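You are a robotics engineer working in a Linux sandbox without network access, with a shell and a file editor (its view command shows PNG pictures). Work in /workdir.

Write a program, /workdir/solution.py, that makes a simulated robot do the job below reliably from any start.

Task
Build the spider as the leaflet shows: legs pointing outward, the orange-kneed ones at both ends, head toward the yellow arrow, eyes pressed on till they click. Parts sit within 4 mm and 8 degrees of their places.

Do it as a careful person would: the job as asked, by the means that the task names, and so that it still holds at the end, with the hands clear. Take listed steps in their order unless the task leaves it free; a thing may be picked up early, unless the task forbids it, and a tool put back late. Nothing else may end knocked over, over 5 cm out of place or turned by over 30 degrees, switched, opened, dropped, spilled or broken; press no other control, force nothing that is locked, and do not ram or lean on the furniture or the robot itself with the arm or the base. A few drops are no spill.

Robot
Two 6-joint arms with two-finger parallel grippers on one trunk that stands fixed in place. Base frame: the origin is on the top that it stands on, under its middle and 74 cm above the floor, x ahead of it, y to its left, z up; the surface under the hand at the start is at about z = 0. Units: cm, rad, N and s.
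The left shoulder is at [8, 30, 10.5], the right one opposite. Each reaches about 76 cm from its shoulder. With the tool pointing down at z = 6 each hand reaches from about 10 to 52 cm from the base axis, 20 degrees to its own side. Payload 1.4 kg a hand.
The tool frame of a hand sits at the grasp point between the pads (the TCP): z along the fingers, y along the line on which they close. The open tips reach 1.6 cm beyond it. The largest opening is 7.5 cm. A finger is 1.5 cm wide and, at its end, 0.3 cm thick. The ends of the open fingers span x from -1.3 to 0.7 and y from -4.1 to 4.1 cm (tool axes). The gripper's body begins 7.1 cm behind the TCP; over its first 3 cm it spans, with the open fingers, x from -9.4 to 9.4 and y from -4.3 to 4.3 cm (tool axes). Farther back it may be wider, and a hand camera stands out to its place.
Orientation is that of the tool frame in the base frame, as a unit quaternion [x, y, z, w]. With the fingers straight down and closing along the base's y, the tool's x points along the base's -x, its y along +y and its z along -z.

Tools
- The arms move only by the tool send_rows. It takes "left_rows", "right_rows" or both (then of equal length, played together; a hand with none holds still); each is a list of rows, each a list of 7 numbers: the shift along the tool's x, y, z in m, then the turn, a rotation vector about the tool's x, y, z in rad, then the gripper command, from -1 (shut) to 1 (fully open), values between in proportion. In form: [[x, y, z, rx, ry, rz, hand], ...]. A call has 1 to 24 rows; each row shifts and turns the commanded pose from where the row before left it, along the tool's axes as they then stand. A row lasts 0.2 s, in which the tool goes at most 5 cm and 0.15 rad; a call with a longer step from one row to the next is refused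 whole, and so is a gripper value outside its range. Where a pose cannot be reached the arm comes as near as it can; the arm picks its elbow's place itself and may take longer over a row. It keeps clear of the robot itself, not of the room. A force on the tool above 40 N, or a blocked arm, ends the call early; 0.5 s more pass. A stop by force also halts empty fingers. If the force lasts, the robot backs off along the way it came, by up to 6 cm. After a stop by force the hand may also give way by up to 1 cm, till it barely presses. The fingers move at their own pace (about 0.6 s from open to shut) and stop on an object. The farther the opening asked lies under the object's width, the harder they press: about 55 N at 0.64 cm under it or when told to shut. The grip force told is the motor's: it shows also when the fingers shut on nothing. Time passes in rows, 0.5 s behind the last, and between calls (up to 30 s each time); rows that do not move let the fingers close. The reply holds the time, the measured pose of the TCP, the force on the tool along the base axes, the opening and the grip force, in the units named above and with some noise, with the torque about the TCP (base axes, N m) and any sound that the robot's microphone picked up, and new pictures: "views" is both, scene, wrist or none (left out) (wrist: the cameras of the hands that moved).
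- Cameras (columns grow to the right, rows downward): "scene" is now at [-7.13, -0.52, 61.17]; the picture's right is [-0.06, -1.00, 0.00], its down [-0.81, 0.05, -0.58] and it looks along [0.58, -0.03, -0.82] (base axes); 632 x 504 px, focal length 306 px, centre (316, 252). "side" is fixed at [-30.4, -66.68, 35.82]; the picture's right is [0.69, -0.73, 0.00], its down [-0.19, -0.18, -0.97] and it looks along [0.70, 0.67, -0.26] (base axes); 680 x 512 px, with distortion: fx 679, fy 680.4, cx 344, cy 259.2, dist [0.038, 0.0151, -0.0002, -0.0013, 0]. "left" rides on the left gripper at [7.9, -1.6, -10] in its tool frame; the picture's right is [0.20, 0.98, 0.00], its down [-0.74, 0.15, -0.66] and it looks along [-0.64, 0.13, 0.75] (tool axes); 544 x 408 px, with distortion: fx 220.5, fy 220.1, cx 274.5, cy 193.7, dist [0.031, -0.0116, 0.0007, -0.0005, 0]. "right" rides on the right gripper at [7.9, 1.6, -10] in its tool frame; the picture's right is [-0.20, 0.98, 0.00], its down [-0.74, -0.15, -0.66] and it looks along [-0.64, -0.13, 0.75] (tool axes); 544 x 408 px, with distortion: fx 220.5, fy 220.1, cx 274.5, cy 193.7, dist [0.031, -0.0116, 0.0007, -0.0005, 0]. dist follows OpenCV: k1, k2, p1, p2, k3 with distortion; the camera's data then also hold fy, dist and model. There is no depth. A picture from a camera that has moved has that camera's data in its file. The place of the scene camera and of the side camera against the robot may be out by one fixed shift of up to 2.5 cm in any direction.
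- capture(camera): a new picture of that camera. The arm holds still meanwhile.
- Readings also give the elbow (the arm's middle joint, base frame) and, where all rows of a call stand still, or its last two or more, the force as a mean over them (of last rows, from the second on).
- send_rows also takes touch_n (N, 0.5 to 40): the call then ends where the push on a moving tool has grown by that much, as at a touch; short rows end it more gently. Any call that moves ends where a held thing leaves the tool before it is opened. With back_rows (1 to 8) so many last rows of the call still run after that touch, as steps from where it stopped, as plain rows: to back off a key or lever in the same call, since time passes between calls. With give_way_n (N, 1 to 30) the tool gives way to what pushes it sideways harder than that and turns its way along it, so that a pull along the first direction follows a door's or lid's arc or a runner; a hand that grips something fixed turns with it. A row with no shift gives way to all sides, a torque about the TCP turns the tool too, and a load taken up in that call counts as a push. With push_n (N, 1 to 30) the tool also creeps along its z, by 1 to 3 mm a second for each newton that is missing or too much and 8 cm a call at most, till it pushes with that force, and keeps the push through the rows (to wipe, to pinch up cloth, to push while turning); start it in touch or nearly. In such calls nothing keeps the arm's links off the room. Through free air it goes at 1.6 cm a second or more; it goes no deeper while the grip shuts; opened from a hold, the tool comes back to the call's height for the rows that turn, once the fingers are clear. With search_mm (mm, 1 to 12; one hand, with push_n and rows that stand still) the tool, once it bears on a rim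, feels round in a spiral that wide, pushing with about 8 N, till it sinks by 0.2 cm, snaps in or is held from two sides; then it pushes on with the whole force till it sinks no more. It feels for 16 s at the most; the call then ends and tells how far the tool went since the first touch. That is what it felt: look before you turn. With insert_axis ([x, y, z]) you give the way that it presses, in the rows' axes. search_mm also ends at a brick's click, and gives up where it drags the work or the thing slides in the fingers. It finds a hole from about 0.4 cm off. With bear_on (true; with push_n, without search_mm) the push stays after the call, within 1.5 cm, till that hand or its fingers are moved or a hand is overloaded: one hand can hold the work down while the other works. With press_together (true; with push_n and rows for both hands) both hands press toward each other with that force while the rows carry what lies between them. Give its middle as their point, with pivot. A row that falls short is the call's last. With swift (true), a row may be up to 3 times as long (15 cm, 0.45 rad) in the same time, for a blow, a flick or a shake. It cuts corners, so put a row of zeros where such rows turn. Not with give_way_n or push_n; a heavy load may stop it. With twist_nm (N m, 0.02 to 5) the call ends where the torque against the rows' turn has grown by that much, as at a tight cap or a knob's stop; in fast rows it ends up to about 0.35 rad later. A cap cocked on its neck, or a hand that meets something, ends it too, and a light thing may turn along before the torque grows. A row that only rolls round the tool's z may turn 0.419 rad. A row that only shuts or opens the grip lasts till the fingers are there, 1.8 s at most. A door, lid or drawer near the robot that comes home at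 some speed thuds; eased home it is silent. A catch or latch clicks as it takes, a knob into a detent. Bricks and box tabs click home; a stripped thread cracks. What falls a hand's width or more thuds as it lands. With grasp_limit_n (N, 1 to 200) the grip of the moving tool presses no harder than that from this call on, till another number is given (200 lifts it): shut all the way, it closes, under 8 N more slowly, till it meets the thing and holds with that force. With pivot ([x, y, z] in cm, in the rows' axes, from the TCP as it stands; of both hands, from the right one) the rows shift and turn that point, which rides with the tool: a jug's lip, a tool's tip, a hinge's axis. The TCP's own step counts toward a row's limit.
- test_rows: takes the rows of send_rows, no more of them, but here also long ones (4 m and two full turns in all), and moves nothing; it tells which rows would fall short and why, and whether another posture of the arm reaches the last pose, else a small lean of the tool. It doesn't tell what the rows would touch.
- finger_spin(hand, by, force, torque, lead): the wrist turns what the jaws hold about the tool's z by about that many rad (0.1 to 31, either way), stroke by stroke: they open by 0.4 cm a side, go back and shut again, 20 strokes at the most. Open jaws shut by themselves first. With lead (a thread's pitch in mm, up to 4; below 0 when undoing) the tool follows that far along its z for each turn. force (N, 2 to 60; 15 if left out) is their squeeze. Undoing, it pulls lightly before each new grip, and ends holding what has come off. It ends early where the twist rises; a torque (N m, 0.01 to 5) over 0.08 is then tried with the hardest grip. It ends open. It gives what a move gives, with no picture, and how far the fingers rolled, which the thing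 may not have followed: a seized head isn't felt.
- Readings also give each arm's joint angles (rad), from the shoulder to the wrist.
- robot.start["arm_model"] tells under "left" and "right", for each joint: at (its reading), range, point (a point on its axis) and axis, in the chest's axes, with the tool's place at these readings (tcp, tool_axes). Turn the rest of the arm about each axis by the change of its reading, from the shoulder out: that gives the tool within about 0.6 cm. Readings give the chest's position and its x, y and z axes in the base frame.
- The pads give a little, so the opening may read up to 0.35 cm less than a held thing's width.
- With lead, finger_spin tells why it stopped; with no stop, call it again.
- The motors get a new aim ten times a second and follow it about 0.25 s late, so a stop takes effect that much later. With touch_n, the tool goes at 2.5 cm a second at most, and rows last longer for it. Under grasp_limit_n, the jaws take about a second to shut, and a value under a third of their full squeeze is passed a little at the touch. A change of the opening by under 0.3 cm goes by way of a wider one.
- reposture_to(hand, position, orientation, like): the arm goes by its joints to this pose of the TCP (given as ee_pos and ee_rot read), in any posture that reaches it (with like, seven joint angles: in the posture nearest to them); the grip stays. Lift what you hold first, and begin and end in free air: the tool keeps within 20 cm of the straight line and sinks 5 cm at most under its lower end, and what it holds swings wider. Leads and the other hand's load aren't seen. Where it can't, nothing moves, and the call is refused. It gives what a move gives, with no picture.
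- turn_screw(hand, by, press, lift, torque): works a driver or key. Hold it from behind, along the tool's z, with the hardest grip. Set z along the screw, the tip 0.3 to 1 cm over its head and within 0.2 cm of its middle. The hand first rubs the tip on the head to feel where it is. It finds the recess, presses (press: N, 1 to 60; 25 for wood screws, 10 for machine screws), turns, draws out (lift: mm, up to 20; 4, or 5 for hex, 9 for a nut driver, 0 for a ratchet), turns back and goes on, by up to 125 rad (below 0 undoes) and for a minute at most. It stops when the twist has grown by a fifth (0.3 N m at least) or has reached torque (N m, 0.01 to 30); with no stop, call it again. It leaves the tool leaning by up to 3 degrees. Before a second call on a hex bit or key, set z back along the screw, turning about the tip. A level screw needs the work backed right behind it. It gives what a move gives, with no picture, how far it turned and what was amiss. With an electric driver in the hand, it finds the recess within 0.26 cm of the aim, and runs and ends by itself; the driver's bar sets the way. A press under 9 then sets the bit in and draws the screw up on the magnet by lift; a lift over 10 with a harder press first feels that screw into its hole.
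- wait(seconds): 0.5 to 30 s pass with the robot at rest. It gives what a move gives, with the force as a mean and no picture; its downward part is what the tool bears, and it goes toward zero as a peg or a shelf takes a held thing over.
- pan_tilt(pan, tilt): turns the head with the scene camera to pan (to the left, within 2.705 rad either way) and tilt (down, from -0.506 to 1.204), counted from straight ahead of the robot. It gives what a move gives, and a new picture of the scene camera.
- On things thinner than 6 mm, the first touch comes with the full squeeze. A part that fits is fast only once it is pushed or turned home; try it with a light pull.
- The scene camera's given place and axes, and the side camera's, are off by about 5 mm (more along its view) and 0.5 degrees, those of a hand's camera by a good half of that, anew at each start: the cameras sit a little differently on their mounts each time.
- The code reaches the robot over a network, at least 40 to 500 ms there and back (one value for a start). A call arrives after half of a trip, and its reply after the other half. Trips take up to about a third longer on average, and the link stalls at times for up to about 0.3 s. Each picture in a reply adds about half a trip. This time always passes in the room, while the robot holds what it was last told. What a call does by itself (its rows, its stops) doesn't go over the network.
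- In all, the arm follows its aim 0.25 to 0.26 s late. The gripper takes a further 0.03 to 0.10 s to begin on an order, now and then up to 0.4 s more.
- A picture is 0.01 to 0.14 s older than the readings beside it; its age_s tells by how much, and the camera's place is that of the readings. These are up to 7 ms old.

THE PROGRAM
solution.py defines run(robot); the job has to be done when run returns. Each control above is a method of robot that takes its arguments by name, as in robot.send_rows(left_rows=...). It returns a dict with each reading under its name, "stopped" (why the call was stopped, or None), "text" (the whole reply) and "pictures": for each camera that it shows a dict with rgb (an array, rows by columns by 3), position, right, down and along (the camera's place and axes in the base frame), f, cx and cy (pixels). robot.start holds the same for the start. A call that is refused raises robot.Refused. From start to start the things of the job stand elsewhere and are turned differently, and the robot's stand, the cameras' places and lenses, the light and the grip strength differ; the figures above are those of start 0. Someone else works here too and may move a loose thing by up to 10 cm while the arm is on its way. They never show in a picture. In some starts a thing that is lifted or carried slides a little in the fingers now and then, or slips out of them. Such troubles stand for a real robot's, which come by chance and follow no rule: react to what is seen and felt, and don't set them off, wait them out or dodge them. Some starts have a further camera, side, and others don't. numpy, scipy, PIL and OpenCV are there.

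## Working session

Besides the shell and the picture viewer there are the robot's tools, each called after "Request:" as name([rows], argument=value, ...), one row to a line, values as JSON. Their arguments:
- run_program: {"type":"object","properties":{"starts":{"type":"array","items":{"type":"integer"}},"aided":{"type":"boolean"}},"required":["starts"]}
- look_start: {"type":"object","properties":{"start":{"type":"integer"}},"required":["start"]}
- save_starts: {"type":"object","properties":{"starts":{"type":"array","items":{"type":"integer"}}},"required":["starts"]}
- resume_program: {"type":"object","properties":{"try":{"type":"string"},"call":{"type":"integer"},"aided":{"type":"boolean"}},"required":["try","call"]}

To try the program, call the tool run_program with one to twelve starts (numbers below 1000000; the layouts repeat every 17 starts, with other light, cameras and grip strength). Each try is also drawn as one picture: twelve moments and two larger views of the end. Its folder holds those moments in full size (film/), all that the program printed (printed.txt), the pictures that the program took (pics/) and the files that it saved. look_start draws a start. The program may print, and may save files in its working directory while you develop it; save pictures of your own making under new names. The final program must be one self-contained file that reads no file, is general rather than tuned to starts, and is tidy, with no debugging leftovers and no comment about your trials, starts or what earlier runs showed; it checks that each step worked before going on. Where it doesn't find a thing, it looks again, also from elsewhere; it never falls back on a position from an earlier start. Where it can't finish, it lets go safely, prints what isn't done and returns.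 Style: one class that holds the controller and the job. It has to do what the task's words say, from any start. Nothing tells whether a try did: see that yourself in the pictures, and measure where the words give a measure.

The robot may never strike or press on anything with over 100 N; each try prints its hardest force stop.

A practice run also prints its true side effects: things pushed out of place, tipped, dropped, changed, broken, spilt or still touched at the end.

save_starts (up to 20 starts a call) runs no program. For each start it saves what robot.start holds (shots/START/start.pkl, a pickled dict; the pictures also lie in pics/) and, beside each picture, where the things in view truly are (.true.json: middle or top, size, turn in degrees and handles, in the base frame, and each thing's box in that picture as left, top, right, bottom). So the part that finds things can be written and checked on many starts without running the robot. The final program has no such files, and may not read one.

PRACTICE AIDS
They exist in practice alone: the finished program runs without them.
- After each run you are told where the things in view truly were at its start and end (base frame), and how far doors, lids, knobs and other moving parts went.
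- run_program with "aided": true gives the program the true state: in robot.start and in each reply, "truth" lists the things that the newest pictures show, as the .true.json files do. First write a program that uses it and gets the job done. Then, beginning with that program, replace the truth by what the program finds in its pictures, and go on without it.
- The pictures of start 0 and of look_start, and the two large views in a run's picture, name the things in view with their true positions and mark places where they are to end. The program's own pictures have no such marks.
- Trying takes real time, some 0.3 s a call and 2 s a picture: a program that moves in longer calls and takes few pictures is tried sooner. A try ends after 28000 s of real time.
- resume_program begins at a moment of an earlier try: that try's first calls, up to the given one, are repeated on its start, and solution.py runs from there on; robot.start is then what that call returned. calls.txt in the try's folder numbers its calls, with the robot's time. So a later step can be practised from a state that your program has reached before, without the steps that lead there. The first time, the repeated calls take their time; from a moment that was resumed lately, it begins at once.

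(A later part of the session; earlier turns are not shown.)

View /workdir/tmp/a.png

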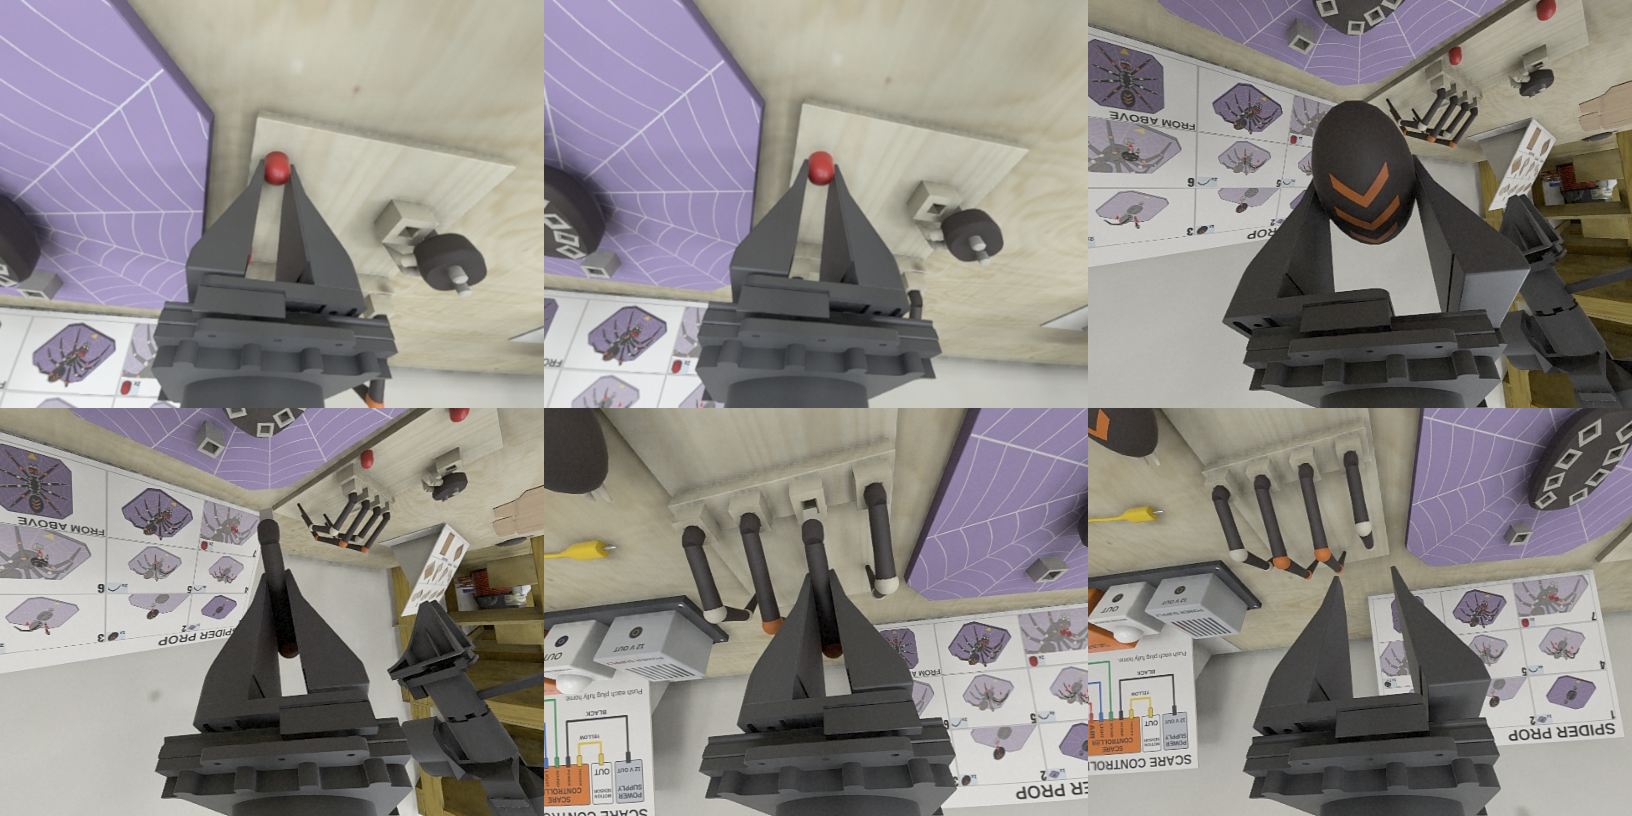

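View /workdir/tmp/b.png

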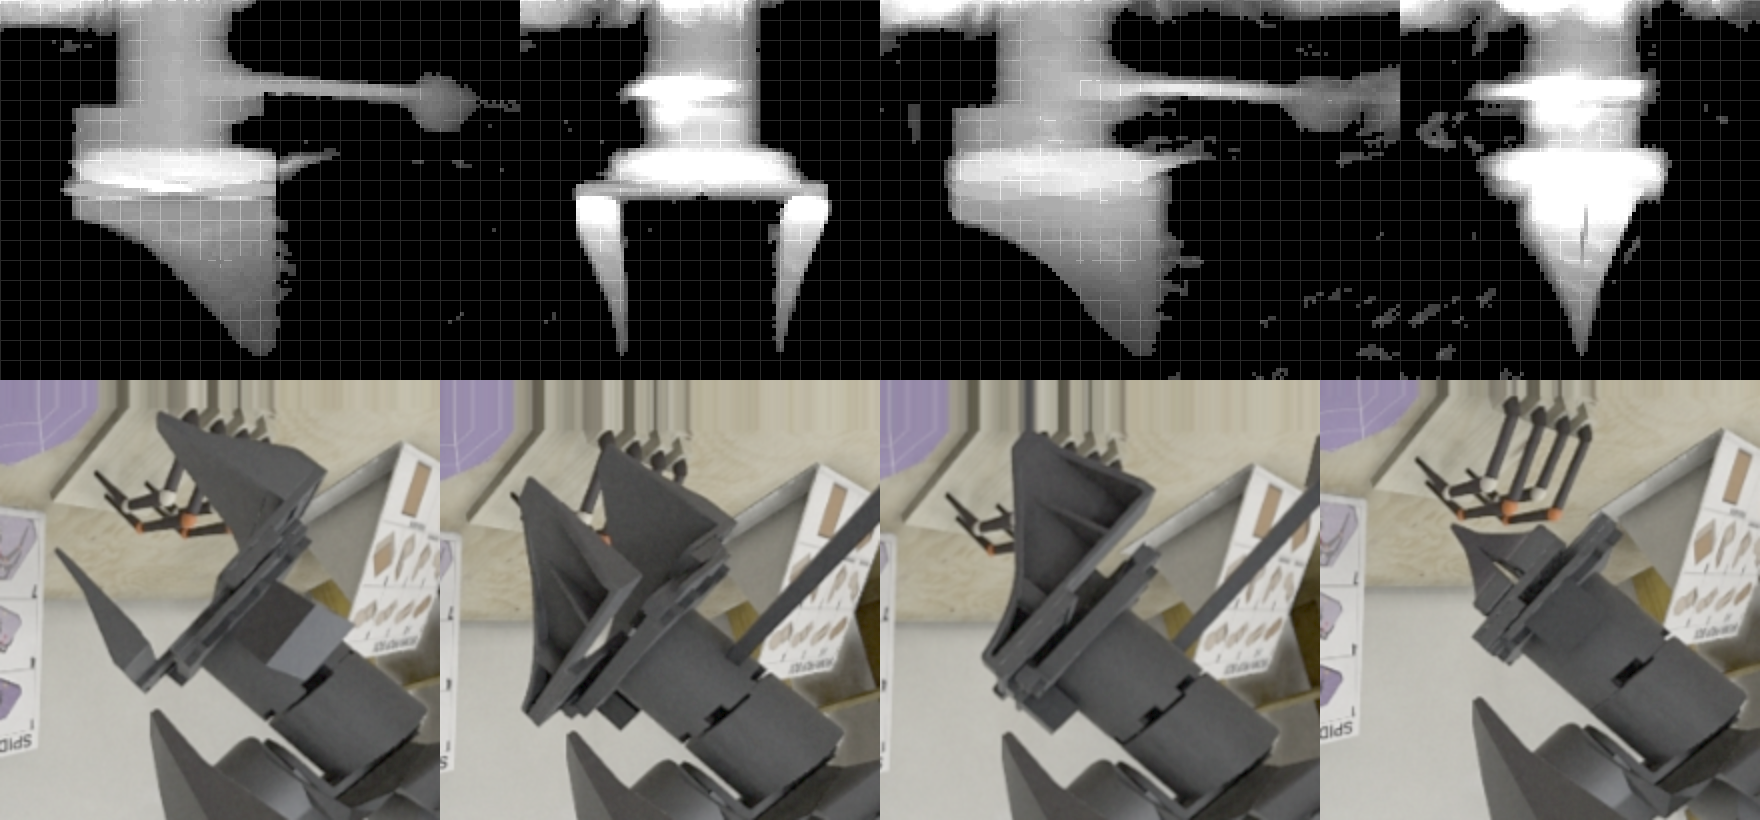

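```bash
cd /workdir && ls -la . dev runs
```

```text
.:
total 60
drwxr-xr-x  8 agent agent  4096 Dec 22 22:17 .
drwxr-xr-x 22 root  root   4096 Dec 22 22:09 ..
-rw-r--r--  1 agent agent   233 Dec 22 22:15 crop.py
drwxr-xr-x  2 agent agent  4096 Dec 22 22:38 dev
-rw-r--r--  1 agent agent   486 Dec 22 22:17 mont.py
drwxr-xr-x  2 agent agent  4096 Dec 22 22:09 pics
drwxr-xr-x 14 agent agent  4096 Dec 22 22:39 runs
drwxr-xr-x 19 agent agent  4096 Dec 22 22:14 shots
-rw-r--r--  1 agent agent 15194 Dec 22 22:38 solution.py
drwxr-xr-x  3 agent agent  4096 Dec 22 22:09 start0
drwxr-xr-x  2 agent agent  4096 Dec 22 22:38 tmp

dev:
total 19200
drwxr-xr-x 2 agent agent     4096 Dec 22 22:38 .
drwxr-xr-x 8 agent agent     4096 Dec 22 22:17 ..
-rw-r--r-- 1 agent agent     8442 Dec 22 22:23 C0.pkl
-rw-r--r-- 1 agent agent     8442 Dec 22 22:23 C1.pkl
-rw-r--r-- 1 agent agent     8442 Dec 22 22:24 C2.pkl
-rw-r--r-- 1 agent agent     8442 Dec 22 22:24 C3.pkl
-rw-r--r-- 1 agent agent     8442 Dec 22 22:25 C4.pkl
-rw-r--r-- 1 agent agent     8442 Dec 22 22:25 C5.pkl
-rw-r--r-- 1 agent agent 19483352 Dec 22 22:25 M.npy
-rw-r--r-- 1 agent agent     2388 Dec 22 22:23 b1.py
-rw-r--r-- 1 agent agent     1785 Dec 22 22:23 b2.py
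-rw-r--r-- 1 agent agent     2419 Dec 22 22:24 b3.py
-rw-r--r-- 1 agent agent     1386 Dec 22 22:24 b4.py
-rw-r--r-- 1 agent agent     2198 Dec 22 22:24 b5.py
-rw-r--r-- 1 agent agent      974 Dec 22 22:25 b6.py
-rw-r--r-- 1 agent agent     1535 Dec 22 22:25 b7.py
-rw-r--r-- 1 agent agent     2421 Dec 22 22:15 base.py
-rw-r--r-- 1 agent agent     1495 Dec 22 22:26 c1.py
-rw-r--r-- 1 agent agent     1038 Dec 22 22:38 cal0.py
-rw-r--r-- 1 agent agent      826 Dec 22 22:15 e1.py
-rw-r--r-- 1 agent agent     1053 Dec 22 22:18 e2.py
-rw-r--r-- 1 agent agent     1421 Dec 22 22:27 e3.py
-rw-r--r-- 1 agent agent     1552 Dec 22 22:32 e4.py
-rw-r--r-- 1 agent agent     3424 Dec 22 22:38 e5.py
-rw-r--r-- 1 agent agent     2027 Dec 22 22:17 kin.py
-rw-r--r-- 1 agent agent    11770 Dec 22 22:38 lib0.py
-rw-r--r-- 1 agent agent     1222 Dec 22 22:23 vis0.py
-rw-r--r-- 1 agent agent     1919 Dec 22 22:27 x2.py
-rw-r--r-- 1 agent agent     3291 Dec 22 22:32 x3.py
-rw-r--r-- 1 agent agent     2112 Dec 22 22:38 x4.py

runs:
total 56
drwxr-xr-x 14 agent agent 4096 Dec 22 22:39 .
drwxr-xr-x  8 agent agent 4096 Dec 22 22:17 ..
drwxr-xr-x  4 agent agent 4096 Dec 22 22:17 002_start0
drwxr-xr-x  4 agent agent 4096 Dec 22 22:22 003_start0
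drwxr-xr-x  4 agent agent 4096 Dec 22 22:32 004_start0
drwxr-xr-x  4 agent agent 4096 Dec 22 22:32 004_start16
drwxr-xr-x  4 agent agent 4096 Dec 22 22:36 005_start0
drwxr-xr-x  4 agent agent 4096 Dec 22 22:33 005_start12
drwxr-xr-x  4 agent agent 4096 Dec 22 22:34 005_start16
drwxr-xr-x  4 agent agent 4096 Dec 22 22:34 005_start7
drwxr-xr-x  4 agent agent 4096 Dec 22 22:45 006_start0
drwxr-xr-x  4 agent agent 4096 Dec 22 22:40 006_start12
drwxr-xr-x  4 agent agent 4096 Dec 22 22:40 006_start16
drwxr-xr-x  4 agent agent 4096 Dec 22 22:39 006_start7
```

```bash
cd /workdir/dev && cat base.py kin.py x2.py vis0.py cal0.py
```

```text
import pickle, time
import numpy as np
from scipy.spatial.transform import Rotation as Rot
np.set_printoptions(precision=2, suppress=True, linewidth=160)

def pose(R=None, p=(0,0,0)):
    T=np.eye(4)
    if R is not None: T[:3,:3]=R
    T[:3,3]=p
    return T
def rot(axis,deg): return Rot.from_euler(axis,deg,degrees=True).as_matrix()
def inv(T): return pose(T[:3,:3].T,-T[:3,:3].T@T[:3,3])
DOWN=np.diag([-1.,1,-1])
def tool(p,yaw=0,pitch=0,roll=0): return pose(rot('z',yaw)@DOWN@rot('y',pitch)@rot('x',roll),p)
def rv(R): return Rot.from_matrix(R).as_rotvec()

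class X:
    def __init__(s,robot):
        s.r=robot; s.last=robot.start; s.log=[('start',None,robot.start)]
        s.grip={'left':1,'right':1}
        s.cmd={h:s.T(h) for h in('left','right')}
    def call(s,name,tag=None,**kw):
        o=getattr(s.r,name)(**kw); s.log.append((name,dict(kw,tag=tag,cmd={h:s.cmd[h].copy() for h in s.cmd}),o))
        if 'left_ee_pos' in o: s.last=o
        if o.get('stopped'): print('STOPPED',name,o['stopped'])
        return o
    def T(s,h): return pose(Rot.from_quat(s.last[h+'_ee_rot']).as_matrix(),s.last[h+'_ee_pos'])
    def rows(s,A,B,g,n):
        out=[];w=rv(A[:3,:3].T@B[:3,:3]);P=A
        for i in range(1,n+1):
            Q=pose(A[:3,:3]@Rot.from_rotvec(w*i/n).as_matrix(),A[:3,3]+(B[:3,3]-A[:3,3])*i/n)
            D=inv(P)@Q; out.append([*map(float,D[:3,3]/100),*map(float,rv(D[:3,:3])),float(g)]);P=Q
        return out
    def go(s,step=3,hold=1,grip={},show=True,extra={},**tg):
        s.grip.update(grip)
        n=1
        for h,B in tg.items():
            A=s.cmd[h]; n=max(n,int(np.ceil(max(np.linalg.norm(B[:3,3]-A[:3,3])/step,np.linalg.norm(rv(A[:3,:3].T@B[:3,:3]))/0.13))))
        R={h:s.rows(s.cmd[h],B,s.grip[h],n)+[[0]*6+[s.grip[h]]]*hold for h,B in tg.items()}
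        for h,B in tg.items(): s.cmd[h]=B.copy()
        for i in range(0,n+hold,24):
            o=s.call('send_rows',**{h+'_rows':R[h][i:i+24] for h in R},**extra)
        if show:
          for h,B in tg.items():
            T=s.T(h); print('t%.1f'%o['time'],h,'cmd',B[:3,3],'err',T[:3,3]-B[:3,3],np.degrees(rv(T[:3,:3]@B[:3,:3].T)),'F',o[h+'_ft_force'],'op',o[h+'_opening'],'q',np.array(o[h+'_joint angles']))
        return o
    def cap(s,c,tag=None): return s.call('capture',tag,camera=c)
    def save(s): pickle.dump(s.log,open('log.pkl','wb'))
def run(robot):
    x=X(robot)
    try: main(x)
    finally: x.save()

class Kin:
    """q = (yaw, shoulder, elbow, wrist pitch, wrist yaw, roll), own convention"""
    def __init__(s,model,chest):
        P=np.array(model['point'])+chest; A=np.array(model['axis']); s.A=A
        s.at=np.array(model['at'])[[0,1,3,4,5,6]]; rg=np.array(model['range'])[[0,1,3,4,5,6]]
        R=Rot.from_matrix(np.array(model['tool_axes']).T).as_matrix(); tcp=np.array(model['tcp'])+chest
        s.base=np.array([P[0,0],P[0,1],P[1,2]]); s.r0=np.linalg.norm(P[1,:2]-P[0,:2])
        s.l1=np.linalg.norm(P[3]-P[1]); s.l2=np.linalg.norm(P[4]-P[3])
        W=P[5]+A[5]*((P[6]-P[5])@A[5]); s.l3=np.linalg.norm(W-P[4])
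        s.off=R.T@(tcp-W)
        n=np.cross([0,0,1],P[1]-P[0]); n/=np.linalg.norm(n)
        d=(W-P[4])/s.l3
        s.sign=np.sign([A[0,2],A[1]@n,A[3]@n,A[4]@n,A[5]@np.cross(n,d),A[6]@R[:,2]])
        s.q0=s.ik(pose(R,tcp))
        lim=s.q0[:,None]+s.sign[:,None]*(rg-s.at[:,None]); s.lo=lim.min(1); s.hi=lim.max(1)
    def from_reading(s,a): return s.q0+s.sign*(np.array(a)[[0,1,3,4,5,6]]-s.at)
    def ik(s,T):
        R=T[:3,:3]; W=T[:3,3]-R@s.off-s.base
        yaw=np.arctan2(W[1],W[0]); c,sn=np.cos(yaw),np.sin(yaw)
        M=np.array([[c,sn,0],[-sn,c,0],[0,0,1]])@R   # = Ry(p) Rx(w) Rz(r)
        w=-np.arcsin(np.clip(M[1,2],-1,1)); p=np.arctan2(M[0,2],M[2,2]); p=(p+0.5)%(2*np.pi)-0.5; r=np.arctan2(M[1,0],M[1,1])
        u=np.hypot(W[0],W[1])-s.r0-s.l3*np.sin(p); v=W[2]-s.l3*np.cos(p)
        ce=(u*u+v*v-s.l1**2-s.l2**2)/(2*s.l1*s.l2)
        if abs(ce)>1: return None
        e=np.arccos(ce); sh=np.arctan2(u,v)-np.arctan2(s.l2*np.sin(e),s.l1+s.l2*ce)
        return np.array([yaw,sh,e,p-sh-e,w,r])
    def margin(s,T):
        q=s.ik(T)
        return -9 if q is None else min((q-s.lo).min(),(s.hi-q).min())
    def fk(s,q):
        a=np.cumsum(q[1:4]); L=np.array([s.l1,s.l2,s.l3])
        u=s.r0+L@np.sin(a); W=s.base+[u*np.cos(q[0]),u*np.sin(q[0]),L@np.cos(a)]
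        R=(Rot.from_euler('z',q[0])*Rot.from_euler('YXZ',[a[2],q[4],q[5]])).as_matrix()
        return pose(R,W+R@s.off)

def camT(p): 
    R=np.array([p['right'],p['down'],p['along']]).T
    return pose(Rot.from_matrix(R).as_matrix(),p['position'])
class X2(X):
    def __init__(s,robot):
        X.__init__(s,robot); st=robot.start
        s.k={h:Kin(st['arm_model'][h],st['chest position']) for h in s.cmd}
        s.mount={h:inv(s.T(h))@camT(st['pictures'][h]) for h in s.cmd}
    def sync(s,h,T):
        s.cmd[h]=T.copy()
        o=s.call('reposture_to',hand=h,position=list(map(float,T[:3,3])),orientation=list(map(float,Rot.from_matrix(T[:3,:3]).as_quat())))
        s.show(h); return o
    def show(s,h):
        B=s.cmd[h];o=s.last;T=s.T(h); print('t%.1f'%o['time'],h,'cmd',B[:3,3],'err',T[:3,3]-B[:3,3],np.degrees(rv(T[:3,:3]@B[:3,:3].T)),'F',o[h+'_ft_force'],'op',o[h+'_opening'],'dq',np.degrees(s.k[h].ik(T)-s.k[h].ik(B)))
    def goj(s,h,T,show=True,**extra):
        k=s.k[h]; a=k.ik(s.cmd[h]); b=k.ik(T); assert k.margin(T)>0,k.margin(T)
        n=1
        while 1:
            P=[k.fk(a+(b-a)*i/n) for i in range(n+1)]; D=[inv(P[i])@P[i+1] for i in range(n)]
            if all(np.linalg.norm(d[:3,3])<4 and np.linalg.norm(rv(d[:3,:3]))<.14 for d in D): break
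            n+=1
        R=[[*map(float,d[:3,3]/100),*map(float,rv(d[:3,:3])),s.grip[h]] for d in D]+[[0]*6+[s.grip[h]]]
        s.cmd[h]=T.copy()
        for i in range(0,len(R),24): o=s.call('send_rows',**{h+'_rows':R[i:i+24]},**extra)
        for key in o:
            if 'reach' in key: print(key,o[key])
        if show: s.show(h)
def run(robot):
    x=X2(robot)
    try: main(x)
    finally: x.save()
def play(s,h,Q,hold=0,**extra):
    k=s.k[h]; P=[s.cmd[h]]+[k.fk(q) for q in Q]; D=[inv(a)@b for a,b in zip(P,P[1:])]
    R=[[*map(float,d[:3,3]/100),*map(float,rv(d[:3,:3])),s.grip[h]] for d in D]+[[0]*6+[s.grip[h]]]*hold
    s.cmd[h]=P[-1]
    for i in range(0,len(R),24): o=s.call('send_rows',**{h+'_rows':R[i:i+24]},**extra)
    return o
X2.play=play
from lib0 import *
import cv2
def proj(p,C,X):
    x=(X-C[:3,3])@C[:3,:3]; z=np.maximum(x[...,2],1e-3); a=x[...,0]/z; b=x[...,1]/z
    if 'dist' in p:
        k1,k2,p1,p2,k3=p['dist']; r=np.minimum(a*a+b*b,3.5); g=1+r*(k1+r*(k2+r*k3))
        a,b=a*g+2*p1*a*b+p2*(r+2*a*a),b*g+p1*(r+2*b*b)+2*p2*a*b
    return np.stack([p['f']*a+p['cx'],p.get('fy',p['f'])*b+p['cy']],-1)
def ortho(p,C,B,z,ext=18,res=20):
    g=np.arange(-ext*res,ext*res+1)/res; X=np.stack([*np.meshgrid(g,-g),np.full((len(g),)*2,z)],-1)@B[:3,:3].T+B[:3,3]
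    uv=proj(p,C,X).astype('f4'); return cv2.remap(p['rgb'],uv[...,0],uv[...,1],cv2.INTER_CUBIC)
def views(path,tag=None):
    L=pickle.load(open(path+'/log.pkl','rb')); out=[]
    for n,kw,o in L:
        if 'left_ee_pos' in o: last=o
        if n=='capture' and (tag is None or kw['tag']==tag): out.append(dict(cam=kw['camera'],p=o['pictures'][kw['camera']],rd=last,cmd=kw['cmd'],truth=o.get('truth'),tag=kw['tag']))
    return L[0][2],out
def save(f,im): cv2.imwrite('/workdir/tmp/'+f,np.ascontiguousarray(im[...,::-1]) if im.ndim==3 else im)
def grid(ims,c):
    ims=list(ims)
    while len(ims)%c: ims.append(ims[0]*0)
    return np.vstack([np.hstack(ims[i:i+c]) for i in range(0,len(ims),c)])
from vis0 import *
from scipy.optimize import least_squares
OFF={'left':np.radians([-0.09,0.15,0.18,0.73,-0.93,-0.77]),'right':np.radians([1.12,0.16,0.08,-0.83,2.03,-2.08])}
M0={'left':np.array([[0.2023, -0.7382, -0.6436, 7.8457], [0.9793, 0.1522, 0.1332, -1.5972], [-0.0004, -0.6572, 0.7537, -10.045], [0.0, 0.0, 0.0, 1.0]]),'right':np.array([[-0.2035, -0.7381, -0.6433, 7.9009], [0.9791, -0.1529, -0.1343, 1.6048], [0.0008, -0.6571, 0.7538, -10.1214], [0.0, 0.0, 0.0, 1.0]])}
DM={'left':dpose(np.r_[-0.03,0.1,-0.43,np.radians([-0.1,0.06,0.06])]),'right':dpose(np.r_[-0.21,-0.01,-0.24,np.radians([-0.15,0.24,0.22])])}
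def load0(run,tag=None):
    st,V=views(run,tag)
    for v in V:
        h=v['cam'];k=Kin(st['arm_model'][h],st['chest position']); v['T']=k.fk(k.ik(camT(v['p'])@inv(M0[h]))+OFF[h]); v['C']=v['T']@M0[h]@DM[h]
        o='left' if h=='right' else 'right';k=Kin(st['arm_model'][o],st['chest position']); v['To']=k.fk(k.ik(pose(Rot.from_quat(v['rd'][o+'_ee_rot']).as_matrix(),v['rd'][o+'_ee_pos']))+OFF[o])
    return st,V
```

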